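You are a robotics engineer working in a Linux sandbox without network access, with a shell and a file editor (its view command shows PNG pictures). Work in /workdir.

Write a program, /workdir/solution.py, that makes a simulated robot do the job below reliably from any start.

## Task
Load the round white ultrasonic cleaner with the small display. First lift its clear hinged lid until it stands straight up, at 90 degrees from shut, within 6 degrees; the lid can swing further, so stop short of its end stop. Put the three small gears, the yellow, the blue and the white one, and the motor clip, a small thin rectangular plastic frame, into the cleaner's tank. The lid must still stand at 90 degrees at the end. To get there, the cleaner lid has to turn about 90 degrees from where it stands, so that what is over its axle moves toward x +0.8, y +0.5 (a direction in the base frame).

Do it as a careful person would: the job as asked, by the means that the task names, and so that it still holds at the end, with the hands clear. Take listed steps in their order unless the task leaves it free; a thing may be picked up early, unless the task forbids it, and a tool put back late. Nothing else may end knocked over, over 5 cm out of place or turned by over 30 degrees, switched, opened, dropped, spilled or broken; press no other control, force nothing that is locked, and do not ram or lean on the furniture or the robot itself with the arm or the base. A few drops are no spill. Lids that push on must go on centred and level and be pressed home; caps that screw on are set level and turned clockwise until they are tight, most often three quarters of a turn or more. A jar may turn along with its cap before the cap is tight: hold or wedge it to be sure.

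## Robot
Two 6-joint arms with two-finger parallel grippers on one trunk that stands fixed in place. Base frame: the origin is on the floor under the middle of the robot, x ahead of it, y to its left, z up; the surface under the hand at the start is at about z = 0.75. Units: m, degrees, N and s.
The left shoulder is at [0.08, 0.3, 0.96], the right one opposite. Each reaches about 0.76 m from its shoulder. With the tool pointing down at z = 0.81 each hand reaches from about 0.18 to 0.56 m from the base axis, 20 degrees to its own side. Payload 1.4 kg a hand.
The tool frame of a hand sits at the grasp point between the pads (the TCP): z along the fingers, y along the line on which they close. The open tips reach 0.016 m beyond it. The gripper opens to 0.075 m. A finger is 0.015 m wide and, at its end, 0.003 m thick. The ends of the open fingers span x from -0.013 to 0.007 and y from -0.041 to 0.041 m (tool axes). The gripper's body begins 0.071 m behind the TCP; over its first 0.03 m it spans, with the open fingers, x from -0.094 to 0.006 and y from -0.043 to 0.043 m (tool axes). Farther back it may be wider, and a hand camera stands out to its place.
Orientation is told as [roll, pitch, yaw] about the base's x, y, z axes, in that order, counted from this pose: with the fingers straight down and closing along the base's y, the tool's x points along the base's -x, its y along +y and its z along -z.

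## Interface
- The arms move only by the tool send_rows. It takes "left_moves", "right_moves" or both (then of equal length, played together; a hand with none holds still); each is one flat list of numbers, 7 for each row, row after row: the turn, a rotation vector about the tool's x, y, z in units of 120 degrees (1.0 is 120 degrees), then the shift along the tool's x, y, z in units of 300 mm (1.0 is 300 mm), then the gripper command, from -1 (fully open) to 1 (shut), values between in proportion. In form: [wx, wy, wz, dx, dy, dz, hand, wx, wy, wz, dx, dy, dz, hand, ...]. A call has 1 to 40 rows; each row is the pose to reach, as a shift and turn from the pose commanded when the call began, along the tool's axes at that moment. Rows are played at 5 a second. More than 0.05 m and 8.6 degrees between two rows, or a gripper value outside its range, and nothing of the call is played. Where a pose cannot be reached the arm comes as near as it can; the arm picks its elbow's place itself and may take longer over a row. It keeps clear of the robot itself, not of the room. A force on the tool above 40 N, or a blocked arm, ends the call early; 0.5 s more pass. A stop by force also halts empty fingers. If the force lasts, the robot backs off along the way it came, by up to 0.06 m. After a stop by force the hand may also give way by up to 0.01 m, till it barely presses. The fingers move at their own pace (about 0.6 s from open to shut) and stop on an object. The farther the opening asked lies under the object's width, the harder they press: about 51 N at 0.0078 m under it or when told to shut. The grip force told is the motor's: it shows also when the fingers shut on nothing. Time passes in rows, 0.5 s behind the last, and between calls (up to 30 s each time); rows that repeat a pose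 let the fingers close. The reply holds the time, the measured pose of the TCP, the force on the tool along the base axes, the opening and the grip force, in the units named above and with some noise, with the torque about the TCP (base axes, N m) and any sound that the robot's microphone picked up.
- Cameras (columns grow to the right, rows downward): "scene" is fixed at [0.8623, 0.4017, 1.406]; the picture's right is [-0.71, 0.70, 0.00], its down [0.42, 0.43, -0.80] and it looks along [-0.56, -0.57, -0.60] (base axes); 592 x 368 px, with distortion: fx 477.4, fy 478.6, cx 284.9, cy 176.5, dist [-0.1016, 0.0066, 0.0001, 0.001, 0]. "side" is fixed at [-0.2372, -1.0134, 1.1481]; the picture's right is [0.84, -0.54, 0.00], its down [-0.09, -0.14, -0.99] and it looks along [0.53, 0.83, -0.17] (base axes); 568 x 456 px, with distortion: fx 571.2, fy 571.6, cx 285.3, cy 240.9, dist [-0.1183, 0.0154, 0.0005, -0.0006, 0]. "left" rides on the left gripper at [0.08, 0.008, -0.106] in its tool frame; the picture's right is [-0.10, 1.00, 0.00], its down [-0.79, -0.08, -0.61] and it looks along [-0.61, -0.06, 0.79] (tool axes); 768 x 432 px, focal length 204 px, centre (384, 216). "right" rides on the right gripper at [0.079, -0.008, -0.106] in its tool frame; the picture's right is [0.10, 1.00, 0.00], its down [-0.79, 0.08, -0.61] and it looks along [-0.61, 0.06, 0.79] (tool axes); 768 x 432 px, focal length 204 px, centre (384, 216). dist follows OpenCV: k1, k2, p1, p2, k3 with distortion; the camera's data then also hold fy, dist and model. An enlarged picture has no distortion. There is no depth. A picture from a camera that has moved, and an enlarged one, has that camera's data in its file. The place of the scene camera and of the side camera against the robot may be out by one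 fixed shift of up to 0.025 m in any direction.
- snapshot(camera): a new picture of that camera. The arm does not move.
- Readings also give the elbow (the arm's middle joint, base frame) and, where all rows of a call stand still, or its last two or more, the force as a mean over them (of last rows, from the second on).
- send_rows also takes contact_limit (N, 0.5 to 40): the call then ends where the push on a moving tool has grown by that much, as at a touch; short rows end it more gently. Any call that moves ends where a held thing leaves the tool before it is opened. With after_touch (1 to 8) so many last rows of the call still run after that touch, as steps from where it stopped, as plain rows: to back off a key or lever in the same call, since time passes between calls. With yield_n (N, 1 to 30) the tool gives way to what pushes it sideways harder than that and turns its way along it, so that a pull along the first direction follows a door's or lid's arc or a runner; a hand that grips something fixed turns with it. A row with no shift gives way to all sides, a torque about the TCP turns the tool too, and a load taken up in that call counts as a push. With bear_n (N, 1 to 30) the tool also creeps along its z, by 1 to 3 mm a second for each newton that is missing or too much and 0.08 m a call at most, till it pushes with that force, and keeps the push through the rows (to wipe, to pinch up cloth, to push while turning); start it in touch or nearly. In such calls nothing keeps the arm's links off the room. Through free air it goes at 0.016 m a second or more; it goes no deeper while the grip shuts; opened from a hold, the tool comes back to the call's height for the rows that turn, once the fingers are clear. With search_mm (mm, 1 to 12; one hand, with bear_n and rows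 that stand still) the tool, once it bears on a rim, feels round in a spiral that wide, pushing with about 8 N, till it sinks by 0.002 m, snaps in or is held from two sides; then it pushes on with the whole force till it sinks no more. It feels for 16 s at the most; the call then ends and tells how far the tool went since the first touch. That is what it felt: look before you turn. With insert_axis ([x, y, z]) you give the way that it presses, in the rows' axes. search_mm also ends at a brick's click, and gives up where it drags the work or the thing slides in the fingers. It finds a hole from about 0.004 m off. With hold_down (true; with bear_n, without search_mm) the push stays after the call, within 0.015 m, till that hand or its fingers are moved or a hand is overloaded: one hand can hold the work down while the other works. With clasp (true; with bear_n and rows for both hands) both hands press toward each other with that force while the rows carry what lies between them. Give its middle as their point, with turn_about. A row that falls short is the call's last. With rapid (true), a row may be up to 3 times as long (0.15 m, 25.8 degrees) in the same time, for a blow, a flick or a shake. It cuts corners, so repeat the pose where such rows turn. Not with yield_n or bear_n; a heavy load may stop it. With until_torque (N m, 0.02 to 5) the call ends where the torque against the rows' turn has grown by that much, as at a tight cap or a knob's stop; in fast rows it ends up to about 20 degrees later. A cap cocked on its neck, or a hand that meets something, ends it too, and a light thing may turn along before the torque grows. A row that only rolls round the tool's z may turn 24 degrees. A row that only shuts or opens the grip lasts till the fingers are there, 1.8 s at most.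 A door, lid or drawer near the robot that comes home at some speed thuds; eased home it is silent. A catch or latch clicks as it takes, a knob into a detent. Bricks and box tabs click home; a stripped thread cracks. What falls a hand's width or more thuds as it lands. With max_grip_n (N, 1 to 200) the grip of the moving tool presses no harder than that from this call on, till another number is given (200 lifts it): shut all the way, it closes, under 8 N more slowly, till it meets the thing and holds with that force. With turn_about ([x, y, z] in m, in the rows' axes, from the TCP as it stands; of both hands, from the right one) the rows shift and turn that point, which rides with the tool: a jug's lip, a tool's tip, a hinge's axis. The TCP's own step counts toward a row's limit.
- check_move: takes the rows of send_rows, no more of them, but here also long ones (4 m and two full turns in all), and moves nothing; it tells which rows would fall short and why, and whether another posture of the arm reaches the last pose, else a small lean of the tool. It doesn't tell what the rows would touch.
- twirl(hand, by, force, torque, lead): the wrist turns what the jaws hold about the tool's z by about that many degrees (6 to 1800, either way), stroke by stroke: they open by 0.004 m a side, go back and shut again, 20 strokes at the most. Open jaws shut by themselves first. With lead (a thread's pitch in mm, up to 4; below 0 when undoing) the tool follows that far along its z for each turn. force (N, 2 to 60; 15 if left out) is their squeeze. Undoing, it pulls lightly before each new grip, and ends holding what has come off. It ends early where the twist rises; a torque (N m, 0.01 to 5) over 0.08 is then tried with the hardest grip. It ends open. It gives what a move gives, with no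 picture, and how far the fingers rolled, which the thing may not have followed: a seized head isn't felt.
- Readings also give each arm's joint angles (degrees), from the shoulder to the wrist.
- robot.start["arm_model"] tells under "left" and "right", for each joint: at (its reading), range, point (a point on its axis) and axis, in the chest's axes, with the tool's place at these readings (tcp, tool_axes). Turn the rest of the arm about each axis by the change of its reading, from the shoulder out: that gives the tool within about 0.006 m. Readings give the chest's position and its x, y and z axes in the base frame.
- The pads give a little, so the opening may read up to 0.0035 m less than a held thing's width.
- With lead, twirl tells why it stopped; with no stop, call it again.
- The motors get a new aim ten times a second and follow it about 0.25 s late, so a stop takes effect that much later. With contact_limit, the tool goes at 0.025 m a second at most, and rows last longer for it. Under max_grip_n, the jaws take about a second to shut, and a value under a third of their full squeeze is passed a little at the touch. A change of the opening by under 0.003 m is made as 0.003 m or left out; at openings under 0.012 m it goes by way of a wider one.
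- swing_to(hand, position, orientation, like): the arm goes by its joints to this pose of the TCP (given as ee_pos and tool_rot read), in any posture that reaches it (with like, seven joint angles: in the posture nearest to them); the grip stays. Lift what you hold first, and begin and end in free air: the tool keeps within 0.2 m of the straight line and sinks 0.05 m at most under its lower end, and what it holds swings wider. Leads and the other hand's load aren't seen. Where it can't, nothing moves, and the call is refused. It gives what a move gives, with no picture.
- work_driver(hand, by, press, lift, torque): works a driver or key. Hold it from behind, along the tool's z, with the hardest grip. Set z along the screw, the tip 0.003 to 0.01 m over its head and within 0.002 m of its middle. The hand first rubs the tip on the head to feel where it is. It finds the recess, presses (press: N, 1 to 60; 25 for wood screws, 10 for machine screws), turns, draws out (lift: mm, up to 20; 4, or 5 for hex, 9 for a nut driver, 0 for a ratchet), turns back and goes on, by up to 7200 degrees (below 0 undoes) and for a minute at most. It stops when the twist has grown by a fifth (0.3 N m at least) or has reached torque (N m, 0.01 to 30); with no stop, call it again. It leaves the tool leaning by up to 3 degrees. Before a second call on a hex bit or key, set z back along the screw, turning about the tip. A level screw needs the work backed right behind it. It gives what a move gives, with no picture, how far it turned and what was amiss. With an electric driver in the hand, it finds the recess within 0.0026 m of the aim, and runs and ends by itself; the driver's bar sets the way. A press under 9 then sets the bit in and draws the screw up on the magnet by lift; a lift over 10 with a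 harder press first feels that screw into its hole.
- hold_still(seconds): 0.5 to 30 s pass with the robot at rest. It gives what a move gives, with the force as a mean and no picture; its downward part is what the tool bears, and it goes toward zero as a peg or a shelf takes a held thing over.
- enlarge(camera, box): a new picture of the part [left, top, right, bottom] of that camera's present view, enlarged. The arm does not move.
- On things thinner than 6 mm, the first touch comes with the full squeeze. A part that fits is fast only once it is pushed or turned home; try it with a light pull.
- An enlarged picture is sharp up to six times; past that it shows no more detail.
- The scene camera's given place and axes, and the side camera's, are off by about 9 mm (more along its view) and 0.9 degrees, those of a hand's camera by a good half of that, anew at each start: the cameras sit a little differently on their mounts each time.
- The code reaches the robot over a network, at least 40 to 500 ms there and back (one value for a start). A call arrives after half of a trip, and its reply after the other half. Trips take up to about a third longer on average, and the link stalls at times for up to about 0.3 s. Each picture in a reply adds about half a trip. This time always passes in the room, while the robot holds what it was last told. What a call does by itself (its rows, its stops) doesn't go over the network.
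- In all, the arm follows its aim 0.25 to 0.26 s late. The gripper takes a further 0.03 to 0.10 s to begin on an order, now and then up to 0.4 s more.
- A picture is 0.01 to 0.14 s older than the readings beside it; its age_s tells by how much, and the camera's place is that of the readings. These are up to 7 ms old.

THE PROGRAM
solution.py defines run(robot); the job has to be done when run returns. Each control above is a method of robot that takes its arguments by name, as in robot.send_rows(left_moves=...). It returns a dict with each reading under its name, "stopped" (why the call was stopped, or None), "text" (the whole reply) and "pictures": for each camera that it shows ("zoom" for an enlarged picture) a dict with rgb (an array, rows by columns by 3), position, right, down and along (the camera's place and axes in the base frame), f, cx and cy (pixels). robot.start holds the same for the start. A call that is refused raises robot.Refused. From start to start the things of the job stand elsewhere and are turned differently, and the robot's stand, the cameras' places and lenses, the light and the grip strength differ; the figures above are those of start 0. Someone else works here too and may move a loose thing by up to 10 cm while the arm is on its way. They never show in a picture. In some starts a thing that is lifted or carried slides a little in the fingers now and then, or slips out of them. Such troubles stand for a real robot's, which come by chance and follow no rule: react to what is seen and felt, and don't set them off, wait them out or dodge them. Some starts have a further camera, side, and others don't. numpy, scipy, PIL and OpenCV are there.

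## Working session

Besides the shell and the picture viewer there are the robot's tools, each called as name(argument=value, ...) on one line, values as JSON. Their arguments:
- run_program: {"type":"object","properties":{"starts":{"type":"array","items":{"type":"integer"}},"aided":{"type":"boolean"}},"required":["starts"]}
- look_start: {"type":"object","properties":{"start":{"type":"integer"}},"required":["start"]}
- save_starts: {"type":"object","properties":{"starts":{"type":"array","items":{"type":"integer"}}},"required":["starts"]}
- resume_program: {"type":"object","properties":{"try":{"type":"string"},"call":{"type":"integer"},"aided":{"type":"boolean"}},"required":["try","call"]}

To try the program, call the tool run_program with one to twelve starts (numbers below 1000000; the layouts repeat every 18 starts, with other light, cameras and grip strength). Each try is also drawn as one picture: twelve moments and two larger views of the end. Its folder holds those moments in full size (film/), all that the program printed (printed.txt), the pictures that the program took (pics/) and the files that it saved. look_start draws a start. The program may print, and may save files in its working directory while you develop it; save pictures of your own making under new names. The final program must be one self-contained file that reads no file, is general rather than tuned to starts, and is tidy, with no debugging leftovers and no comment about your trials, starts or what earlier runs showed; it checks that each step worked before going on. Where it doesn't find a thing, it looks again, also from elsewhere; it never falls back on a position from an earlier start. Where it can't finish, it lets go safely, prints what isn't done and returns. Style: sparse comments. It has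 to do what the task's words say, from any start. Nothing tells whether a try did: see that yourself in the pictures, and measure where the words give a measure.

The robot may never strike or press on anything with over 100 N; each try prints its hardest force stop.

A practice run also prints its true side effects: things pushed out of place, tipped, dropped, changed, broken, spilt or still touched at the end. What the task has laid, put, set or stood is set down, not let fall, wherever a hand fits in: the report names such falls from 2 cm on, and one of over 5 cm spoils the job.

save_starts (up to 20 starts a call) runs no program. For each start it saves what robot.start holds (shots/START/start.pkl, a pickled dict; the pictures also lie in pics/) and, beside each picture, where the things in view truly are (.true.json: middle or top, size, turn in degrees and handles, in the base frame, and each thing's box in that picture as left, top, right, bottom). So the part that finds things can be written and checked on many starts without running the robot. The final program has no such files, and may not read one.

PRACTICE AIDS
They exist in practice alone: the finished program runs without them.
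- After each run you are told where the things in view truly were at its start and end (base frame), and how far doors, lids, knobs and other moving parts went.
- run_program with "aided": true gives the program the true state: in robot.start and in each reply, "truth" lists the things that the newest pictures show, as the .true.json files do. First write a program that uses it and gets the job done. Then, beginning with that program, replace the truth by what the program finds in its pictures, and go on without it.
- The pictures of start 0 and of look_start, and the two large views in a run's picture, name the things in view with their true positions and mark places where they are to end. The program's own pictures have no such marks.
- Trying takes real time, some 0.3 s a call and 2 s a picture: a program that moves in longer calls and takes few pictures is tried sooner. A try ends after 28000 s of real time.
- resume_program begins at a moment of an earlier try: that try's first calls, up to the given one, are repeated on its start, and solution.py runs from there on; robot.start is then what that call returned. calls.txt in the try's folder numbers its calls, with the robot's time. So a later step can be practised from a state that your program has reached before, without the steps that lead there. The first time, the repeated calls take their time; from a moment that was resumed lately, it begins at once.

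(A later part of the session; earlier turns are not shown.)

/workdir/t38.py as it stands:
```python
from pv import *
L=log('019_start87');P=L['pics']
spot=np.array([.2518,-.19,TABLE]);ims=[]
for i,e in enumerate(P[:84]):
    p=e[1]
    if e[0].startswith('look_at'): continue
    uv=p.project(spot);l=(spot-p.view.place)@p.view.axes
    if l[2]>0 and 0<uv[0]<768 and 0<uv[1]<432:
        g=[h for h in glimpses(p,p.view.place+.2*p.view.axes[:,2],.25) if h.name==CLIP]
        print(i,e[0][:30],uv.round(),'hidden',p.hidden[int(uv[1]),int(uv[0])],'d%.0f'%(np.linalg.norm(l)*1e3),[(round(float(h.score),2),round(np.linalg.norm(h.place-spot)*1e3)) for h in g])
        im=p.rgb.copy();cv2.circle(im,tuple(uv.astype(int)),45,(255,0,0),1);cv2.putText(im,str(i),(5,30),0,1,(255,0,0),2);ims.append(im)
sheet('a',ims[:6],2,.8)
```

```bash
cd /workdir; cat src/a_geom.py src/b_calib.py
```

```text
"""Open the ultrasonic cleaner's lid to 90 degrees and set three gears and the motor clip into its tank."""
from contextlib import suppress
from functools import cached_property, lru_cache

import cv2
import numpy as np
from scipy import ndimage
from scipy.spatial import cKDTree
from scipy.spatial.transform import Rotation

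TABLE, TABLE_STEP = 0.75, 0.005
UP = np.array([0.0, 0.0, 1.0])
DOWNWARD = np.diag([-1.0, 1.0, -1.0])
JOINTS = [0, 1, 3, 4, 5, 6]
RANDOM = np.random.default_rng(0)


class Trouble(Exception):
    """A step that could not be done."""


class Hopeless(Trouble):
    """A step that another try is unlikely to help with."""


def unit(v):
    return v / np.linalg.norm(v, axis=-1, keepdims=True)


def turn(vector):
    return Rotation.from_rotvec(vector).as_matrix()


def turn_of(matrix):
    return Rotation.from_matrix(matrix).as_rotvec()


def squared_up(matrix):
    u, _, v = np.linalg.svd(matrix)
    return u @ v


def heading(v):
    return np.degrees(np.arctan2(v[1], v[0]))


def along(degrees):
    a = np.radians(degrees)
    return np.stack([np.cos(a), np.sin(a), 0 * a], -1)


def attitude(yaw, tilt):
    """Tool axes with level jaws, the fingers leaning out by tilt toward the heading yaw."""
    yaw, tilt = np.broadcast_arrays(yaw, tilt)
    angles = np.stack([0 * yaw, -tilt, yaw], -1)
    return Rotation.from_euler("xyz", angles, degrees=True).as_matrix() @ DOWNWARD


def skew(v):
    return np.cross(np.eye(3), np.asarray(v)[..., None, :])


class Chain:
    """Kinematics of one arm; joint angles may come in batches."""

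    def __init__(self, model, chest, axes):
        self.home = np.radians(model["at"])[JOINTS]
        self.low, self.high = np.radians(model["range"])[JOINTS].T
        self.points = chest + np.array(model["point"])[JOINTS] @ axes
        self.axes = unit(np.array(model["axis"])[JOINTS] @ axes)
        self.tcp = chest + np.array(model["tcp"]) @ axes
        self.tool = squared_up((np.array(model["tool_axes"]) @ axes).T)
        upper, fore = self.points[2] - self.points[1], self.points[3] - self.points[2]
        straight = self.home[2] - np.arccos(unit(upper) @ unit(fore))
        self.low, self.high = self.low + np.radians(2.5), self.high - np.radians(2.5)
        self.low[2] = straight + np.radians(6)
        self.skews = skew(self.axes)

    def frames(self, q):
        """TCP, tool axes, and each joint's place and axis."""
        d = np.asarray(q) - self.home
        rot, shift = np.eye(3), np.zeros(d.shape[:-1] + (3,))
        points, axes = [], []
        for j, k in enumerate(self.skews):
            points.append(rot @ self.points[j] + shift)
            axes.append(rot @ self.axes[j] + 0 * shift)
            a = d[..., j, None, None]
            rot = rot @ (np.eye(3) + np.sin(a) * k + (1 - np.cos(a)) * (k @ k))
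            shift = points[-1] - rot @ self.points[j]
        return rot @ self.tcp + shift, rot @ self.tool, np.stack(points, -2), np.stack(axes, -2)

    @staticmethod
    def jacobian(p, points, axes):
        return np.concatenate([np.cross(axes, p[..., None, :] - points), axes], -1).swapaxes(-1, -2)

    def solve(self, p, rot, q=None, frames=None, rounds=30):
        """Joint angles for poses, and whether they reach them."""
        p, rot = np.asarray(p, float), np.asarray(rot)
        shape = np.broadcast_shapes(p.shape[:-1], rot.shape[:-2])
        p = np.broadcast_to(p, shape + (3,)).reshape(-1, 3)
        rot = np.broadcast_to(rot, shape + (3, 3)).reshape(-1, 3, 3)
        q = np.broadcast_to(self.home if q is None else q, shape + (6,)).reshape(-1, 6).copy()
        scale = np.array([1, 1, 1, 0.15, 0.15, 0.15])
        for _ in range(rounds):
            at, axes_now, points, axes = (frames or self.frames)(q)
            miss = np.hstack([p - at, turn_of(rot @ axes_now.swapaxes(1, 2))]) * scale
            reached = np.abs(miss).max(1) < 1e-4
            if reached.all():
                break
            jac = self.jacobian(at, points, axes) * scale[:, None]
            jt = jac.swapaxes(1, 2)
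            step = np.linalg.solve(jt @ jac + 2e-5 * np.eye(6), jt @ miss[..., None])[..., 0]
            step /= np.maximum(1, np.abs(step).max(1, keepdims=True) / 0.4)
            q = np.clip(q + step, self.low, self.high)
        return q.reshape(shape + (6,)), reached.reshape(shape)


def plane_grid(centre, half, step, z):
    n = int(round(half / step))
    offsets = np.arange(-n, n + 1) * step
    x, y = np.meshgrid(centre[0] + offsets, centre[1] + offsets, indexing="ij")
    return np.stack([x, y, np.full_like(x, z)], -1)


def climb(score, start, spread, rounds=12, count=100):
    """The values near start with the best score; score takes a batch of them."""
    best, spread = np.array(start, float), np.array(spread, float)
    for _ in range(rounds):
        tried = best + spread * RANDOM.normal(size=(count, len(best)))
        tried = tried[np.argsort(-score(tried))[:count // 10]]
        best, spread = tried.mean(0), 0.55 * spread + 0.45 * tried.std(0)
    return best, score(best[None])[0]


# Errors of one arm: its joints' offsets, sag and play, the camera's mount, and the places of its base and its tool.
OFFSET, SAG, PLAY, MOUNT, BASE, TOOL = slice(0, 6), slice(6, 10), 10, slice(11, 17), slice(17, 23), slice(23, 26)
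ERROR_MEAN = np.r_[[0] * 6, -0.02, -0.012, -0.07, -0.07, -0.002, [0] * 15]
ERROR_SIZE = np.r_[[0.04] * 6, 0.006, 0.008, 0.015, 0.04, 0.0005, np.repeat([0.005, 0.01, 0.006, 0.01, 0.003], 3)]
VIEW_SLACK = np.array([0.0005] * 3 + [0.0018] * 3)


class Model:
    """Where one hand and its camera truly are, given the joint readings."""

    def __init__(self, chain):
        self.chain = chain
        self.errors, self.expected = ERROR_MEAN.copy(), ERROR_MEAN.copy()
        self.last_way = np.zeros(6)
        self.tips_seen = []

    def loads(self, q, last_way=None):
        """The levers of the hand's weight about the joints that sag, and the side of its play that each joint is on."""
        p, rot, points, axes = self.chain.frames(q)
        levers = np.cross(axes, (p + rot @ [-0.03, 0, -0.09])[..., None, :] - points)[..., 2]
        return levers[..., 1:5], np.clip((self.last_way if last_way is None else last_way) + levers / 0.004, -1, 1)

    def frames(self, q, last_way=None):
        e = self.errors
        levers, sides = self.loads(q, last_way)
        bent = q + e[OFFSET] + e[PLAY] * sides
        bent[..., 1:5] += e[SAG] * levers
        p, rot, points, axes = self.chain.frames(bent)
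        lean, foot = turn(e[BASE][3:]), self.chain.points[0]
        shift = foot + e[BASE][:3] - lean @ foot
        return (p + rot @ e[TOOL]) @ lean.T + shift, lean @ rot, points @ lean.T + shift, axes @ lean.T

    def solve(self, p, rot, q=None):
        return self.chain.solve(p, rot, q, self.frames)

    def mount(self, errors=None):
        e = (self.errors if errors is None else errors)[MOUNT]
        return self.camera_place + e[:3], turn(e[3:]) @ self.camera_axes

    def camera(self, q, last_way=None):
        """The camera's place and axes, and how they change with the errors."""
        p, rot, points, axes = self.frames(q, last_way)
        place, mounted = self.mount()
        place = p + rot @ place
        jac = np.zeros((6, len(ERROR_SIZE)))
        jac[:, OFFSET] = self.chain.jacobian(place, points, axes)
        levers, sides = self.loads(q, last_way)
        jac[:, SAG] = jac[:, 1:5] * levers
        jac[:, PLAY] = jac[:, OFFSET] @ sides
        jac[:, MOUNT] = np.kron(np.eye(2), rot)
        jac[:3, TOOL], jac[:, BASE] = rot, np.eye(6)
        jac[:3, BASE][:, 3:] = -skew(place - self.chain.points[0])
        return place, rot @ mounted, jac

    def tip_misses(self, errors):
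        """How far the fingertips are seen from where the mount puts them, in standard errors."""
        place, axes = self.mount(errors)
        local = (np.array([tip for tip, _ in self.tips_seen]) - place) @ axes
        return (local[:, :2] / local[:, 2:] - [ray[:2] for _, ray in self.tips_seen]).ravel() / 0.0008


class View:
    """One standpoint of a hand's camera."""

    def __init__(self, model, q, opening):
        self.model, self.q, self.last_way, self.opening = model, q, model.last_way, opening
        self.slack = np.zeros(6)
        self.links = 0
        self.update()

    def update(self):
        place, axes, self.jac = self.model.camera(self.q, self.last_way)
        self.place, self.axes = place + self.slack[:3], turn(self.slack[3:]) @ axes

    def on_plane(self, rays, z=TABLE):
        d = rays @ self.axes.T
        return self.place + d * (z - self.place[2]) / np.minimum(d[..., 2:], -1e-3)


def chroma(rgb):
    v = np.log(rgb.astype(np.float32) + 6)
    return np.stack([v[..., 0] - v[..., 1], v[..., 1] - v[..., 2]], -1)


class Picture:
    """A picture, seen from its view's best known camera pose."""

    def __init__(self, data, view):
        self.rgb, self.view = np.ascontiguousarray(data["rgb"]), view
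        self.k = np.array([[data["f"], 0, data["cx"] - 0.5], [0, data["f"], data["cy"] - 0.5], [0, 0, 1]])

    def project(self, points):
        local = (points - self.view.place) @ self.view.axes
        return local[..., :2] / np.maximum(local[..., 2:], 1e-4) * self.k[0, 0] + self.k[:2, 2]

    def rays(self, uv):
        return np.concatenate([(uv - self.k[:2, 2]) / self.k[0, 0], np.ones(uv.shape[:-1] + (1,))], -1)

    def sample(self, image, points, outside=np.nan):
        """Values of an image of this picture at a two-dimensional array of points."""
        uv = np.clip(self.project(points), -9, 9999).astype(np.float32)
        return cv2.remap(np.asarray(image, np.float32), uv[..., 0], uv[..., 1], cv2.INTER_LINEAR, borderValue=[outside] * 3)

    @cached_property
    def hidden(self):
        """Where the hand is in the way."""
        place, axes = self.view.model.mount()
        mask = np.zeros(self.rgb.shape[:2], np.uint8)
        for part in hand_parts(self.view.opening):
            local = ((part[:, None] + 0.002 * np.vstack([np.eye(3), -np.eye(3)])).reshape(-1, 3) - place) @ axes
            uv = local[:, :2] / local[:, 2:] * self.k[0, 0] + self.k[:2, 2]
            cv2.fillConvexPoly(mask, cv2.convexHull(np.round(uv).astype(np.int32)), 1)
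        return mask > 0

    @cached_property
    def shade(self):
        grey = cv2.GaussianBlur(self.rgb[..., :2].mean(2, dtype=np.float32), (0, 0), 0.7)
        return np.where(self.hidden, np.nan, np.log(grey + 10)).astype(np.float32)

    @property
    @lru_cache(2)
    def tint(self):
        """Red over green and green over blue, against the table's."""
        return chroma(cv2.GaussianBlur(self.rgb.astype(np.float32), (0, 0), 1.1)) - self.view.model.wood

    @property
    @lru_cache(2)
    def foreign(self):
        """From 0 on bare table to 1 on anything of another colour."""
        red, green = np.moveaxis(self.tint, -1, 0)
        off = np.maximum(np.abs(red - 0.35 * green) / 0.1, np.abs(green) / 0.2) + 2 * (self.shade < 3.5)
        return np.where(self.hidden, np.nan, np.clip(off - 0.5, 0, 1)).astype(np.float32)

    @cached_property
    def wood(self):
        return cv2.medianBlur((self.foreign < 0.5).astype(np.uint8), 3)


def bare_table(pictures):
    """A grid on the table's plane, and where the pictures show wood; with no pictures, everywhere."""
    grid = plane_grid((0.5, 0), 0.4, TABLE_STEP, TABLE)
    wood = np.array([p.sample(p.wood, grid) for p in pictures]).reshape(-1, *grid.shape[:2])
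    return grid, (wood > 0.9).sum(0) >= np.maximum(min(2, len(wood)), 0.3 * np.isfinite(wood).sum(0))


def wood_colour(pictures, earlier):
    """The commonest warm tint in a camera's pictures, where the other camera's earlier ones show the table."""
    grid, bare = bare_table(earlier)
    tints = np.vstack([p.sample(chroma(cv2.blur(p.rgb, (5, 5))), grid)[bare] for p in pictures])
    counts, red, green = np.histogram2d(*tints.T, bins=60, range=[[-0.15, 0.5], [0.2, 0.7]])
    i, j = np.unravel_index(ndimage.gaussian_filter(counts, 2).argmax(), counts.shape)
    return np.float32([red[i:i + 2].mean(), green[j:j + 2].mean()])


def find_fingertips(pictures):
    """Each open fingertip and its ray: the fingers are what stays dark while the view changes."""
    first = pictures[0]
    place, axes = first.view.model.mount()
    steady = np.sort([p.rgb[..., 0] for p in pictures], 0)[-2]
    seen = []
    for side in (-1, 1):
        tip = np.array([0.0055, side * (first.view.opening / 2 + 0.0015), 0.016])
        local = (tip - place) @ axes
        corner = np.round((first.k @ local)[:2] / local[2]).astype(int) - 45
        patch = steady[corner[1]:corner[1] + 100, corner[0]:corner[0] + 90]
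        patch = cv2.resize(patch, None, fx=4, fy=4, interpolation=cv2.INTER_LINEAR)
        level = cv2.threshold(patch, 0, 1, cv2.THRESH_OTSU)[0]
        labels, _ = ndimage.label(patch < level)
        finger = labels == np.bincount(labels[-1], minlength=2)[1:].argmax() + 1
        rows, columns = np.nonzero(finger)
        if len(rows) and rows.min() > 0:
            apex = np.array([columns[rows < rows.min() + 6].mean(), rows.min()])
            seen.append((tip, first.rays(corner + (apex + 0.5) / 4 - 0.5)))
    return seen


class Calibration:
    """Finds the arms' errors from the table's grain, matched between views of the hands' cameras."""

    def __init__(self, models):
        self.models, self.views, self.links, self.anchors = models, [], [], {}
        self.sift = cv2.SIFT_create(2500, contrastThreshold=0.01, edgeThreshold=15)

    def find_features(self, picture):
        view, step = picture.view, 0.0007
        height = view.place[2] - TABLE
        ahead = view.axes[:, 2] * [1, 1, 0]
        grid = plane_grid(view.place + 0.6 * height * ahead, min(0.28, 0.06 + 1.1 * height), step, TABLE)
        usable = picture.sample(picture.wood, grid) > 0.9
        distance = np.linalg.norm(grid - view.place, axis=-1)
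        depth = (grid - view.place) @ view.axes[:, 2]
        usable &= (depth * distance / (height * picture.k[0, 0]) < 0.0025) & (distance < 2.3 * height)
        grey = np.log(picture.sample(picture.rgb.sum(2, dtype=np.float32), grid, 0) + 15)
        weight = usable.astype(np.float32)
        grey -= cv2.GaussianBlur(grey * weight, (0, 0), 8) / (cv2.GaussianBlur(weight, (0, 0), 8) + 1e-6)
        grey = np.clip(128 + 500 * grey * weight, 0, 255).astype(np.uint8)
        found = self.sift.detect(grey, cv2.erode(usable.astype(np.uint8), np.ones((9, 9))))
        upright = [cv2.KeyPoint(*k.pt, k.size, 0, k.response, k.octave) for k in {k.pt: k for k in found}.values()]
        view.rays, view.looks, view.focal = np.zeros((0, 3)), None, picture.k[0, 0]
        if len(upright) > 20:
            upright, view.looks = self.sift.compute(grey, upright)
            spots = grid[0, 0] + np.array([[k.pt[1], k.pt[0], 0] for k in upright]) * step
            view.rays = picture.rays(picture.project(spots))

    def match(self, a, b, reach):
        pa, pb = a.on_plane(a.rays)[:, :2], b.on_plane(b.rays)[:, :2]
        unlike = (a.looks ** 2).sum(1)[:, None] + (b.looks ** 2).sum(1) - 2 * a.looks @ b.looks.T
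        apart = np.hypot(pa[:, :1] - pb[:, 0], pa[:, 1:] - pb[:, 1])
        unlike[apart > max(reach, 0.02)] = 1e9
        best, rows = unlike.argmin(1), np.arange(len(pa))
        first = unlike[rows, best].copy()
        unlike[rows, best] = 1e9
        i = np.flatnonzero((first < 0.6 * unlike.min(1)) & (first < 1.2e5) & (apart[rows, best] < reach))
        if len(i) < 15:
            return
        _, agree = cv2.findHomography(pa[i], pb[best[i]], cv2.RANSAC, 0.001)
        i = i[agree.ravel() > 0] if agree is not None else []
        if len(i) >= 15:
            i = np.random.default_rng(0).permutation(i)[:70]
            self.links.append((a, b, a.rays[i], b.rays[best[i]]))

    def add(self, picture):
        view = picture.view
        self.find_features(picture)
        if view.looks is None:
            return
        tree = cKDTree(view.on_plane(view.rays))
        shared = [np.isfinite(tree.query(v.on_plane(v.rays), distance_upper_bound=0.01)[0]).sum() for v in self.views]
        settled = sum(v.model is view.model and v.links > 0 for v in self.views) >= 5
        for n in np.argsort(shared)[::-1][:7]:
            if shared[n] > 30:
                self.match(view, self.views[n], 0.012 if settled else 0.045)
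        self.views.append(view)
        self.adjust()
        sound = [link for link in self.links if np.median(np.abs(self.transfer(*link)[0])) < 1]
        if len(sound) < len(self.links):
            self.links = sound
            self.adjust()
        for v in self.views:
            v.links = sum(v in link[:2] for link in self.links)
        if len(self.anchors) > 1:
            self.hold_frame()

    def fix_frame(self):
        self.anchors = self.anchors or {v: v.place for v in self.views if v.links}

    def hold_frame(self):
        """Slide both arms' bases till the first views lie where they did, so that what they showed stays valid."""
        now, then = np.array([(v.place, place) for v, place in self.anchors.items()]).swapaxes(0, 1) * [1, 1, 0]
        spread = now - now.mean(0)
        twist = np.cross(spread, then).sum(0) / (spread ** 2).sum()
        for m in self.models:
            step = np.r_[(then - now).mean(0) + np.cross(twist, m.chain.points[0] - now.mean(0)), twist]
            m.errors[BASE] += step
            m.expected[BASE] += step
        for v in self.views:
            v.update()

    @staticmethod
    def transfer(a, b, rays_a, rays_b):
        """Pixel misses in view b of table points of view a, and their change with both poses."""
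        spots = a.on_plane(rays_a)
        da, db = spots - a.place, spots - b.place
        local = db @ b.axes
        flat = local[:, :2] / local[:, 2:]
        lens = np.concatenate([np.broadcast_to(np.eye(2), (len(flat), 2, 2)), -flat[..., None]], 2)
        lens = b.focal * lens / local[:, 2, None, None] @ b.axes.T
        slide = lens @ (np.eye(3) - (da / da[:, 2:])[..., None] * UP)
        jac = np.concatenate([slide, -slide @ skew(da), -lens, lens @ skew(db)], 2)
        return b.focal * (flat - rays_b[:, :2]), jac

    def adjust(self):
        n = len(ERROR_SIZE)
        sizes = np.r_[np.tile(ERROR_SIZE, len(self.models)), np.tile(VIEW_SLACK, len(self.views))]
        means = np.concatenate([m.expected for m in self.models] + [np.zeros(6 * len(self.views))])
        first = n * len(self.models)
        slot = {v: slice(6 * i, 6 * i + 6) for i, v in enumerate(self.views)}
        for soft in (8, 3, 1, 0.6, 0.5, 0.5):
            poses = np.zeros((6 * len(self.views), len(sizes)))
            poses[:, first:] = np.eye(len(poses))
            for v in self.views:
                poses[slot[v], n * self.models.index(v.model):][:, :n] = v.jac
            normal, pull = np.zeros((len(poses), len(poses))), np.zeros(len(poses))
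            for a, b, rays_a, rays_b in self.links:
                miss, jac = self.transfer(a, b, rays_a, rays_b)
                weight = np.repeat(1.5 / (1 + (miss ** 2).sum(1) / soft ** 2) ** 2, 2)
                index, jac = np.r_[slot[a], slot[b]], jac.reshape(-1, 12)
                normal[np.ix_(index, index)] += jac.T * weight @ jac
                pull[index] += jac.T @ (weight * miss.ravel())
            values = np.concatenate([m.errors for m in self.models] + [v.slack for v in self.views])
            trust = sizes ** -2.0
            trust[first:] /= np.repeat(1 + (values[first:] ** 2 * trust[first:]).reshape(-1, 6).sum(1) / 12, 6)
            normal = poses.T @ normal @ poses + np.diag(trust)
            pull = poses.T @ pull + (values - means) * trust
            for i, m in enumerate(self.models):
                if m.tips_seen:
                    miss = m.tip_misses(m.errors)
                    jac = np.array([m.tip_misses(m.errors + d) - miss for d in 1e-6 * np.eye(n)]) / 1e-6
                    normal[n * i:n * i + n, n * i:n * i + n] += jac @ jac.T
                    pull[n * i:n * i + n] += jac @ miss
            values -= np.linalg.solve(normal, pull)
            for i, m in enumerate(self.models):
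                m.errors = values[n * i:n * i + n].copy()
            for v in self.views:
                v.slack = values[first:][slot[v]].copy()
                v.update()
```

```bash
cd /workdir; cat pv.py; cat dev.py; ls runs | tr '\n' ' '; python3 t38.py
```

```text
"""pv.py RUN name idx... : sheet of logged pictures"""
import sys
from ld import *
def log(run):
    L=pickle.load(open(glob.glob('runs/%s*/log.pkl'%run)[0],'rb'))
    for e in L['pics']:e[1]=thaw(e[1])
    return L
if __name__=='__main__':
    L=log(sys.argv[1])
    if len(sys.argv)==2:
        print(' '.join('%d:%s'%(i,e[0].replace('look_at','Z').replace('look<','W<').split('<')[0]+'.'+e[0].split('<')[1][:7]) for i,e in enumerate(L['pics'])))
    else:
        ims=[]
        for i in map(int,sys.argv[4:]):
            im=L['pics'][i][1].rgb.copy();cv2.putText(im,str(i),(5,30),0,1,(255,0,0),2);ims.append(im)
        sheet('a',ims,int(sys.argv[2]),float(sys.argv[3]))


import pickle, types, time
np.set_printoptions(precision=1, suppress=True, linewidth=200)
def freeze(p):
    v=p.view
    return dict(jpg=cv2.imencode('.png',p.rgb)[1],k=p.k,place=v.place,axes=v.axes,q=v.q,opening=v.opening,mount=v.model.mount(),links=v.links,nominal=(v.model.camera_place,v.model.camera_axes),wood=getattr(v.model,'wood',None),slack=v.slack)
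def thaw(d):
    p=Picture.__new__(Picture);p.rgb=cv2.imdecode(d['jpg'],1);p.k=d['k']
    m=types.SimpleNamespace(mount=lambda:d['mount'],camera_place=d['nominal'][0],camera_axes=d['nominal'][1],wood=d.get('wood'))
    p.view=View.__new__(View);p.view.__dict__.update(place=d['place'],axes=d['axes'],q=d['q'],opening=d['opening'],model=m,links=d['links'],slack=d.get('slack'));return p
002_start0 003_start0 003_start18 003_start3 004_start0 004_start18 005_start9 006_start0 006_start1 006_start12 006_start14 006_start16 006_start2 006_start5 006_start7 007_start12 008_start1 009_start1 010_start12 010_start2 010_start5 011_start5 012_start12 013_start20 013_start21 013_start23 013_start25 013_start29 013_start32 014_start36 014_start40 014_start42 014_start44 014_start46 014_start49 014_start51 014_start53 015_start0 016_start21 017_start54 017_start56 017_start57 017_start61 017_start68 017_start71 018_start14 019_start76 019_start78 019_start82 019_start83 019_start86 019_start87 1 survey<find_cleaner<attempt [539.  93.] hidden False d310 [(0.55, 1)]
2 survey<find_cleaner<attempt [381. 114.] hidden False d310 []
20 look<view<find_in_tank [178. 332.] hidden False d385 []
24 look<view<choose_grasp [621.   4.] hidden False d270 [(0.37, 2)]
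26 look<view<choose_grasp [504. 283.] hidden False d330 []
31 look<view<find_in_tank [145. 307.] hidden False d366 []
35 survey<approach<take_out [ 96. 280.] hidden False d495 []
36 survey<approach<take_out [109. 116.] hidden False d374 [(0.49, 0)]
44 look<view<find [659. 238.] hidden False d331 []
49 look<view<find_in_tank [643. 190.] hidden False d369 []
52 look<view<find [662. 215.] hidden False d384 []
53 look<view<find [597. 245.] hidden False d350 []
54 look<view<find [732. 102.] hidden False d352 []
56 look<view<find [  5. 319.] hidden False d418 []
57 look<view<find [237. 246.] hidden False d285 []
59 look<view<find [ 93. 406.] hidden False d463 []
64 look<view<find [274. 179.] hidden False d260 []
65 look<view<find [261. 298.] hidden False d395 []
71 look<view<find [613. 107.] hidden False d306 []
72 look<view<find [682. 127.] hidden False d380 []
75 look<view<find [217. 255.] hidden False d310 [(0.49, 1)]
77 look<view<find [112. 379.] hidden False d479 []
79 look<view<find [507.  38.] hidden False d267 []
81 look<view<find [464. 228.] hidden False d267 [(0.65, 1)]
82 look<view<find [327. 140.] hidden False d240 [(0.36, 1)]
```

```bash
cd /workdir; cat src/c_hand.py src/d_arm.py src/g_room.py
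```

```text
# A finger's outline in the tool's x and z, with its thickness there.
FINGER = np.array([[0.007, 0.016, 0.003], [-0.005, 0.016, 0.003], [0.007, -0.012, 0.008], [-0.033, -0.012, 0.008],
                   [0.007, -0.033, 0.017], [-0.055, -0.033, 0.017], [0.007, -0.05, 0.025], [-0.097, -0.05, 0.025],
                   [0.007, -0.068, 0.025], [-0.097, -0.068, 0.025]])


def box(low, high):
    return np.array(np.meshgrid(*zip(low, high))).reshape(3, -1).T


def hand_parts(opening):
    """Corners of the hand's convex pieces in the tool frame."""
    parts = []
    for side in (-1, 1):
        for k in range(0, len(FINGER) - 2, 2):
            x, z, thick = FINGER[k:k + 4].T
            parts.append(np.vstack([np.c_[x, side * (opening / 2 + t), z] for t in (0 * thick, thick)]))
    return parts + [box((-0.097, -0.043, -0.09), (0.007, 0.043, -0.062)), box((-0.073, -0.029, -0.15), (-0.015, 0.029, -0.09))]


def hand_points(opening):
    """Points on the fingers, the gripper's body and the camera in the tool frame, for one or many openings."""
    levels = np.array([16, 13, 9, 4, -3, -12, -19, -26, -33, -37, -41, -45, -50, -68]) / 1000
    back, front = (np.stack([np.interp(levels, edge[:, 1], column) for column in edge.T], 1)
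                   for edge in (FINGER[-2::-2], FINGER[::-2]))
    x, z, thick = np.vstack([back, (back + front) / 2, front]).T
    fingers = np.vstack([np.c_[x, side * t, z] for side in (-1, 1) for t in (0 * thick, thick)])
    body = np.array(np.meshgrid(np.linspace(-0.097, 0.007, 5), np.linspace(-0.043, 0.043, 4), [-0.09, -0.062]))
    stalk = np.linspace([0, 0, -0.1], [0.07, 0, -0.118], 5)
    camera = np.array(np.meshgrid([0.074, 0.104], [-0.02, 0, 0.02], [-0.136, -0.106]))
    knob = box((-0.093, -0.015, -0.115), (-0.075, 0.015, -0.1))
    shut = np.vstack([fingers, body.reshape(3, -1).T, stalk, camera.reshape(3, -1).T, knob[::2]])
    travel = np.zeros_like(shut)
    travel[:len(fingers), 1] = np.repeat([-0.5, 0.5], len(fingers) // 2)
    return shut + np.multiply.outer(opening, travel)


def pinch_offset(rot):
    """From the TCP to the spot that the pads close over when the fingertips stand on the table."""
    corners = np.array([[0.007, 0, 0.004], [0.007, 0, 0.013], [0.005, 0, 0.016], [-0.004, 0, 0.016], [-0.012, 0, 0.008]])
    tip = np.vstack([np.linspace(a, b, int(np.linalg.norm(b - a) / 0.0004)) for a, b in zip(corners, corners[1:])])
    tip = tip @ rot.swapaxes(-1, -2)
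    lowest = tip[..., 2:].min(-2)
    near = tip[..., 2:] < lowest[..., None, :] + 0.003
    return np.concatenate([(tip[..., :2] * near).sum(-2) / near.sum(-2), lowest], -1)


OPEN, EMPTY, NOTHING = 0.075, 0.0025, np.zeros((0, 3))
JOINT_LAG = np.radians([0.18, 0.62, 0.45, 0.22, 0.35, 0.2])
WIDE = (128, 0, 640, 288)


def camera_pose(data):
    return np.array(data["position"], float), squared_up(np.c_[data["right"], data["down"], data["along"]])


class Arm:
    """One arm: its moves, made in joint space with the joints' friction allowed for, and its camera."""

    def __init__(self, robot, side):
        self.robot, self.side, start = robot, side, robot.start
        self.chain = Chain(start["arm_model"][side], np.array(start["chest position"]), np.array(start["chest axes"]))
        self.model = Model(self.chain)
        place, axes = camera_pose(start["pictures"][side])
        self.model.camera_place = self.chain.tool.T @ (place - self.chain.tcp)
        self.model.camera_axes = self.chain.tool.T @ axes
        self.q, self.in_step = self.chain.home.copy(), True
        self.read(start)
        self.aim, self.asked, self.load = self.q.copy(), OPEN, NOTHING
        self.view = self.way_out = None

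    def read(self, reply):
        self.reply = reply
        self.opening = reply[self.side + "_grip_width"]
        self.angles = np.radians(reply[self.side + "_joint angles"])[JOINTS]
        rot = Rotation.from_euler("xyz", reply[self.side + "_tool_rot"], degrees=True).as_matrix() @ DOWNWARD
        self.fuse(np.array(reply[self.side + "_ee_pos"]), rot, 1500)

    def fuse(self, p, rot, turn_weight):
        """Joint angles from their coarse readings and the finer reading of the pose."""
        q, weight = self.angles.copy(), np.r_[[1e4] * 3, [turn_weight] * 3, [1500] * 6]
        for _ in range(2):
            at, axes_now, points, axes = self.chain.frames(q)
            miss = np.r_[p - at, turn_of(rot @ axes_now.T), self.angles - q]
            jac = np.vstack([self.chain.jacobian(at, points, axes), np.eye(6)])
            q += np.linalg.lstsq(jac * weight[:, None], miss * weight, rcond=None)[0]
        self.model.last_way = np.clip(self.model.last_way + (q - self.q) / 0.002, -1, 1)
        self.q = q

    def pose(self):
        return self.model.frames(self.q)[:2]

    def send(self, aims, opening=None, **options):
        """Play one row for each set of joint angles."""
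        self.asked = self.asked if opening is None else opening
        aims = np.vstack([self.aim, np.clip(aims, self.chain.low - 0.03, self.chain.high + 0.03)])
        while (too_long := np.flatnonzero(self.strides(aims, 0.046, 0.14) > 1)).size:
            aims = np.insert(aims, too_long + 1, (aims[too_long] + aims[too_long + 1]) / 2, 0)
        for batch in np.split(aims[1:], range(40, len(aims) - 1, 40)):
            self.play(batch, **options)
        if self.astray():
            self.play(np.tile(self.aim, (8, 1)))
        if self.astray():
            self.in_step = False
            raise Trouble("the arm did not follow")

    def astray(self):
        return np.abs(self.aim - self.q).max() > 0.2 or self.strides(np.array([self.aim, self.q]), 0.028, 0.08)[0] > 1

    def play(self, aims, **options):
        p0, rot0, _, _ = self.chain.frames(self.aim)
        p, rot, _, _ = self.chain.frames(aims)
        grip = np.full(len(p), np.clip(1 - 2 * self.asked / OPEN, -1, 1))
        rows = np.c_[np.degrees(turn_of(rot0.T @ rot)) / 120, (p - p0) @ rot0 / 0.3, grip]
        self.read(self.robot.send_rows(**{self.side + "_moves": rows.ravel().tolist()}, **options))
        self.aim = aims[-1]
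        if self.reply["stopped"]:
            self.aim, self.in_step = self.q.copy(), False
            raise Trouble("the arm was stopped: " + self.reply["stopped"])
        if len(self.load) and self.opening < EMPTY:
            raise Trouble("the fingers have lost their hold")

    def strides(self, path, shift, swing):
        """The steps of a path in units of a shift or a swing of the tool, whichever gives more."""
        p, rot, _, _ = self.chain.frames(path)
        turned = np.linalg.norm(turn_of(rot[1:] @ rot[:-1].swapaxes(1, 2)), axis=1)
        return np.maximum(np.linalg.norm(np.diff(p, axis=0), axis=1) / shift, turned / swing)

    def regain_step(self):
        """After a stop the commanded pose is unknown: command the present one anew."""
        aim = self.q.copy()
        p, rot, _, _ = self.chain.frames(aim)
        angles = Rotation.from_matrix(rot @ DOWNWARD).as_euler("xyz", degrees=True)
        self.read(self.robot.swing_to(hand=self.side, position=p.tolist(), orientation=angles.tolist(),
                                      like=list(self.reply[self.side + "_joint angles"])))
        self.aim, self.in_step = aim, True

    def follow(self, path, speed=0.03, opening=None, **options):
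        """Go through the joint angles of path, easing in and out, at most speed metres a row."""
        path = np.vstack([self.q, path])
        fine = np.vstack([path[:1]] + [np.linspace(a, b, 13)[1:] for a, b in zip(path, path[1:])])
        cost = np.maximum(self.strides(fine, speed, min(0.115, 9 * speed)), np.abs(np.diff(fine, axis=0)).max(1) / 0.13)
        clock = np.r_[0, np.cumsum(cost + 1e-9)]
        count = int(np.ceil(clock[-1])) + 2
        pace = np.minimum(np.minimum(np.arange(1, count + 1), np.arange(count, 0, -1)) / 3, 1)
        while pace.sum() < clock[-1]:
            pace = np.insert(pace, len(pace) // 2, 1)
        ticks = np.cumsum(pace) / pace.sum() * clock[-1]
        wanted = np.stack([np.interp(ticks, clock, column) for column in fine.T], 1)
        lead, aims = np.clip((self.aim - self.q) / JOINT_LAG, -1, 1), []
        for before, now in zip(np.vstack([self.q, wanted]), wanted):
            lead = np.clip(lead + (now - before) / 0.002, -1, 1)
            aims.append(now + lead * JOINT_LAG)
        self.send(np.array(aims + aims[-1:]), opening, **options)

    def reach(self, p, rot):
        """Joint angles for poses in the arm's usual posture, and whether they reach them."""
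        seed = self.chain.home + np.zeros(np.shape(p)[:-1] + (1,))
        out = p - self.chain.points[0]
        seed[..., 0] = np.arctan2(out[..., 1], out[..., 0])
        return self.model.solve(p, rot, seed)

    def straight(self, p, rot, start=None):
        """Joint angles along the straight way to a pose."""
        start = self.q if start is None else start
        p0, rot0, _, _ = self.model.frames(start)
        swing = turn_of(rot @ rot0.T)
        n = int(max(np.linalg.norm(p - p0) / 0.01, np.linalg.norm(swing) / 0.08)) + 1
        share = np.arange(1, n + 1)[:, None] / n
        return self.model.solve(p0 + share * (p - p0), turn(share * swing) @ rot0, start)[0]

    def go(self, p, rot, speed, opening=None):
        self.follow(self.straight(p, rot), speed, opening)

    def close_in(self, p, rot, back, within, press=0.0):
        """Go straight to a pose; where friction leaves the tool off it, go back a little and aim beyond."""
        bias = np.zeros(3)
        for attempt in range(5):
            self.go(p + bias - press * unit(back), rot, 0.008)
            miss = p - self.pose()[0]
            miss[2] *= not press
            if np.linalg.norm(miss @ rot / within) < 1 + 0.15 * attempt:
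                return
            if attempt and np.linalg.norm(miss) > 0.012:
                break
            bias += 0.6 * np.clip(miss, -0.004, 0.004)
            self.go(p + bias + back, rot, 0.012)
        raise Trouble("the hand does not get to its place")

    def set_jaws(self, opening, rows=3, **options):
        """The joints are eased first: under strain the hand would slide as the fingers move."""
        self.send(np.tile(self.q, (2, 1)))
        self.send(np.tile(self.aim, (rows, 1)), opening, **options)

    def look(self, window):
        """A picture of a window of the camera's field, taken at rest."""
        for _ in range(3):
            data = self.robot.enlarge(camera=self.side, box=[float(v) for v in window])["pictures"]["zoom"]
            place, axes = camera_pose(data)
            rot, before = axes @ self.model.camera_axes.T, self.q
            self.fuse(place - rot @ self.model.camera_place, rot, 3000)
            if np.abs(self.q - before).max() < 0.002:
                break
        return Picture(data, View(self.model, self.q, self.opening))

    def look_at(self, point, radius):
        """An enlarged picture of a ball around a point, taken from the place of the last wide one."""
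        local = (point - self.view.place) @ self.view.axes
        centre = np.array([384, 216]) + 204 * local[:2] / max(local[2], 0.02)
        half = np.clip(204 * radius * np.linalg.norm(local) / max(local[2], 0.02) ** 2, 36, 200) * np.array([16 / 9, 1])
        centre = np.clip(centre, half, [768, 432] - half)
        picture = self.look((*(centre - half), *(centre + half)))
        picture.view.slack = self.view.slack
        picture.view.update()
        return picture

    def drift(self, p):
        """How far the hand, near the last view, truly is from where the model puts it."""
        return self.view.slack[:3] + np.cross(self.view.slack[3:], p - self.view.place)


CEILING = TABLE + 0.07  # Loose things on the table are taken to be no taller.
STAND = np.array([[-0.2, -0.44, 0.0], [0.165, 0.44, 0.878]])
MOTOR = np.vstack([0.021 * along(np.arange(0, 360, 45)) + 0.04 * UP, 0.018 * UP])
LINK_RADII, BERTH = np.repeat([0.04, 0.034, 0.012, 0.033], [8, 3, 8, 1]), 0.045
RAISING = [(0, -1, 0, 0, 0, 0), (0, -0.7, -0.3, 1, 0, 0)]


class Clutter:
    """What may stand round a part: all the space through which no picture shows bare table."""

    STEP = 0.0025

    def __init__(self, part, pictures, fresh, cleaner):
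        heights = np.arange(TABLE + self.STEP, CEILING, self.STEP)
        cells = plane_grid(part.place, 0.17, self.STEP, 0) + heights[:, None, None, None] * UP
        self.corner = cells[0, 0, 0]

        def bare(picture, mask, where):
            return picture.sample(mask, where.reshape(-1, *where.shape[2:])).reshape(where.shape[:-1])

        free = np.zeros(cells.shape[:-1], bool)
        for picture in pictures:
            free |= bare(picture, picture.wood, cells) > 0.9
        seen_free = seen = np.False_
        for picture in fresh:
            mask = np.where(picture.hidden, np.nan, picture.wood).astype(np.float32)
            cv2.fillConvexPoly(mask, cv2.convexHull(picture.project(part.corners(0.002)).astype(np.int32)), 1)
            values = bare(picture, mask, cells)
            free |= values > 0.9
            seen_free, seen = seen_free | (values[:3] > 0.5), seen | np.isfinite(values[:3])
        free[:3] &= seen_free | ~seen
        free |= cleaner.off_centre(cells) < BODY + 0.008
        solid = ndimage.binary_opening(~free, np.ones((1, 2, 2)))
        solid = np.logical_or.accumulate(solid[::-1])[::-1]
        solid[:, [0, -1]] = solid[:, :, [0, -1]] = True
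        depth = ndimage.distance_transform_edt(solid)
        self.field = self.STEP * np.where(solid, 0.5 - depth, ndimage.distance_transform_edt(~solid) - 0.5)

    def distance(self, points):
        index = np.moveaxis((points - self.corner) / self.STEP, -1, 0)[[2, 0, 1]]
        aside = ndimage.map_coordinates(self.field, index, order=1, mode="nearest")
        above = points[..., 2] - CEILING
        return np.where(above > 0, np.hypot(np.maximum(aside, 0), above), aside)


def carried(p, rot, points):
    """Points of the tool frame in the base frame, for poses in batches."""
    return p[..., None, :] + points @ rot.swapaxes(-1, -2)


def link_balls(rot, joints, axes):
    """The middles of balls that fill the cranked forearm, the wrist, and the motor that juts out from it."""
    shoulder, elbow, wrist, motor, roll = (joints[..., j:j + 1, :] for j in range(1, 6))
    crank = elbow + 0.06 * unit(np.cross(wrist - elbow, np.cross(UP, elbow - shoulder + wrist - shoulder)))
    forearm = crank + np.linspace(0, 1, 7)[:, None] * (wrist - crank)
    barrel = roll + np.linspace(-0.04, 0.04, 3)[:, None] * rot[..., None, :, 2]
    across, outward = axes[..., 3, :], axes[..., 4, :]
    outward = outward * np.sign(((motor - roll)[..., 0, :] * outward).sum(-1, keepdims=True))
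    motor = motor + MOTOR @ np.stack([across, np.cross(across, outward), outward], -2)
    return np.concatenate([elbow, forearm, barrel, motor], -2)


class Room:
    """What an arm must keep clear of while the other is parked, and ways round it."""

    def __init__(self, arms):
        self.arms, self.cleaner, self.parked = arms, None, {}
        for arm, other in zip(arms, arms[::-1]):
            p, rot, joints, axes = other.model.frames(other.chain.home)
            hand = carried(p, rot, np.array([[-0.03, 0, -0.04], [0.06, 0, -0.11]]))
            self.parked[arm] = cKDTree(np.vstack([link_balls(rot, joints, axes)[LINK_RADII > 0.03], hand]))

    def fixed_distance(self, arm, points, cleaner=True):
        gaps = [box_distance(points, STAND), self.parked[arm].query(points)[0] - 0.075]
        if cleaner and self.cleaner:
            gaps.append(self.cleaner.distance(points))
        return np.min(gaps, 0)

    def link_gap(self, arm, q):
        return (self.fixed_distance(arm, link_balls(*arm.model.frames(q)[1:])) - LINK_RADII).min(-1)

    def gap(self, arm, q):
        """How far the arm and its load are from anything, the loose things taken at their tallest."""
        points = carried(*arm.model.frames(q)[:2], np.vstack([hand_points(arm.opening), arm.load]))
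        ceiling = CEILING if self.cleaner else TABLE + RIM + 0.01
        gaps = np.minimum(self.fixed_distance(arm, points), points[..., 2] - ceiling)
        return np.minimum(gaps.min(-1), self.link_gap(arm, q))

    def route(self, arm, goal):
        """Joint angles to go through to the goal, on a short way that keeps well clear."""
        ends = np.array([arm.q, goal])
        end_places, end_gaps = arm.model.frames(ends)[0], self.gap(arm, ends)
        end_gaps = end_gaps - 0.25 * np.abs(end_gaps) - 0.002

        def cost(a, b):
            q = np.linspace(a, b, int(np.abs(b - a).max() / 0.04) + 3)
            p, rot, _, _ = arm.model.frames(q)
            away, gaps = np.linalg.norm(p[:, None] - end_places, axis=-1), self.gap(arm, q)
            least = gaps[gaps < (end_gaps + 0.15 * away).min(1)].min(initial=BERTH)
            risk = 40 * self.cleaner.passage(p + rot @ arm.load.mean(0)) if len(arm.load) else 0
            return length(a, b) + risk + 20 * (1 - least / BERTH) ** 2 if least > 0.01 else np.inf

        def length(a, b):
            return np.linalg.norm((a - b) * [2, 2, 2, 1, 1, 0.5], axis=-1)

        ways = [(cost(arm.q, goal), [goal])]
        if ways[0][0] < length(arm.q, goal) + 0.2:
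            return [goal]
        blend = arm.q + RANDOM.uniform(-0.1, 1.1, (400, 1)) * (goal - arm.q)
        stops = blend + RANDOM.normal(size=(400, 6)) * RANDOM.uniform(0.05, 0.6, (400, 1))
        stops = stops[self.gap(arm, stops) > BERTH]
        stops = stops[np.argsort(length(stops, arm.q) + length(stops, goal))][:120:3]
        raised = [end + size * np.array(way) for end in ends for size in (0.15, 0.3, 0.6) for way in RAISING]
        stops = np.clip(np.vstack([stops, raised]), arm.chain.low, arm.chain.high)
        outward, inward = np.array([(cost(arm.q, stop), cost(stop, goal)) for stop in stops]).T
        ways += [(total, [stop, goal]) for total, stop in zip(outward + inward, stops)]
        least = outward[:, None] + length(stops[:, None], stops) + inward
        for i, j in zip(*np.unravel_index(np.argsort(least, None)[:150], least.shape)):
            if least[i, j] < min(total for total, _ in ways) - 0.2:
                ways.append((outward[i] + cost(stops[i], stops[j]) + inward[j], [stops[i], stops[j], goal]))
        total, way = min(ways, key=lambda offer: offer[0])
        if not np.isfinite(total):
            raise Trouble("no clear way for the arm")
        return way

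    def viewpoint(self, arm, target, radius, distance, merit, avoid):
        """The score and the joint angles of the best look at a ball; merit rates directions from it to the camera."""
        n = 1500
        rot = attitude(heading(target - arm.chain.points[0]), RANDOM.uniform(-10, 75, n))
        rot = rot @ turn(RANDOM.normal(0, 0.25, (n, 1)) * [1, 0, 0]) @ turn(RANDOM.uniform(-1.9, 1.9, (n, 1)) * UP)
        ranges = distance * RANDOM.uniform(0.95, 1.5, n)
        rays = unit(np.c_[RANDOM.uniform(-0.45, np.maximum(0.14 - radius / ranges, -0.4)), RANDOM.uniform(-0.35, 0.35, n),
                          np.ones(n)])
        p = target - (rot @ (arm.model.camera_place + rays * ranges[:, None])[..., None])[..., 0]
        toward = -(rot @ rays[..., None])[..., 0]
        q, good = arm.reach(p, rot)
        scores = merit(toward) - ranges / distance - 0.15 * np.abs(q - arm.q).max(1) - 0.6 * np.abs(rot[:, 2, 1])
        for eye in avoid:
            scores -= 2 * np.maximum(0, 0.6 - np.linalg.norm(toward - unit(eye - target), axis=1))
        if self.cleaner and self.cleaner.off_centre(target) > BODY:
            sight = target + toward[:, None] * np.linspace(0.02, 0.15, 10)[:, None]
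            scores -= 2 * (self.cleaner.distance(sight).min(1) < 0.005)
        gaps = np.zeros(n)
        if good.any():
            gaps[good] = self.gap(arm, q[good])
        scores = np.where(gaps > 0.028, scores - 2 * np.maximum(0, 1 - gaps / BERTH), -np.inf)
        return scores.max(), q[scores.argmax()]
```

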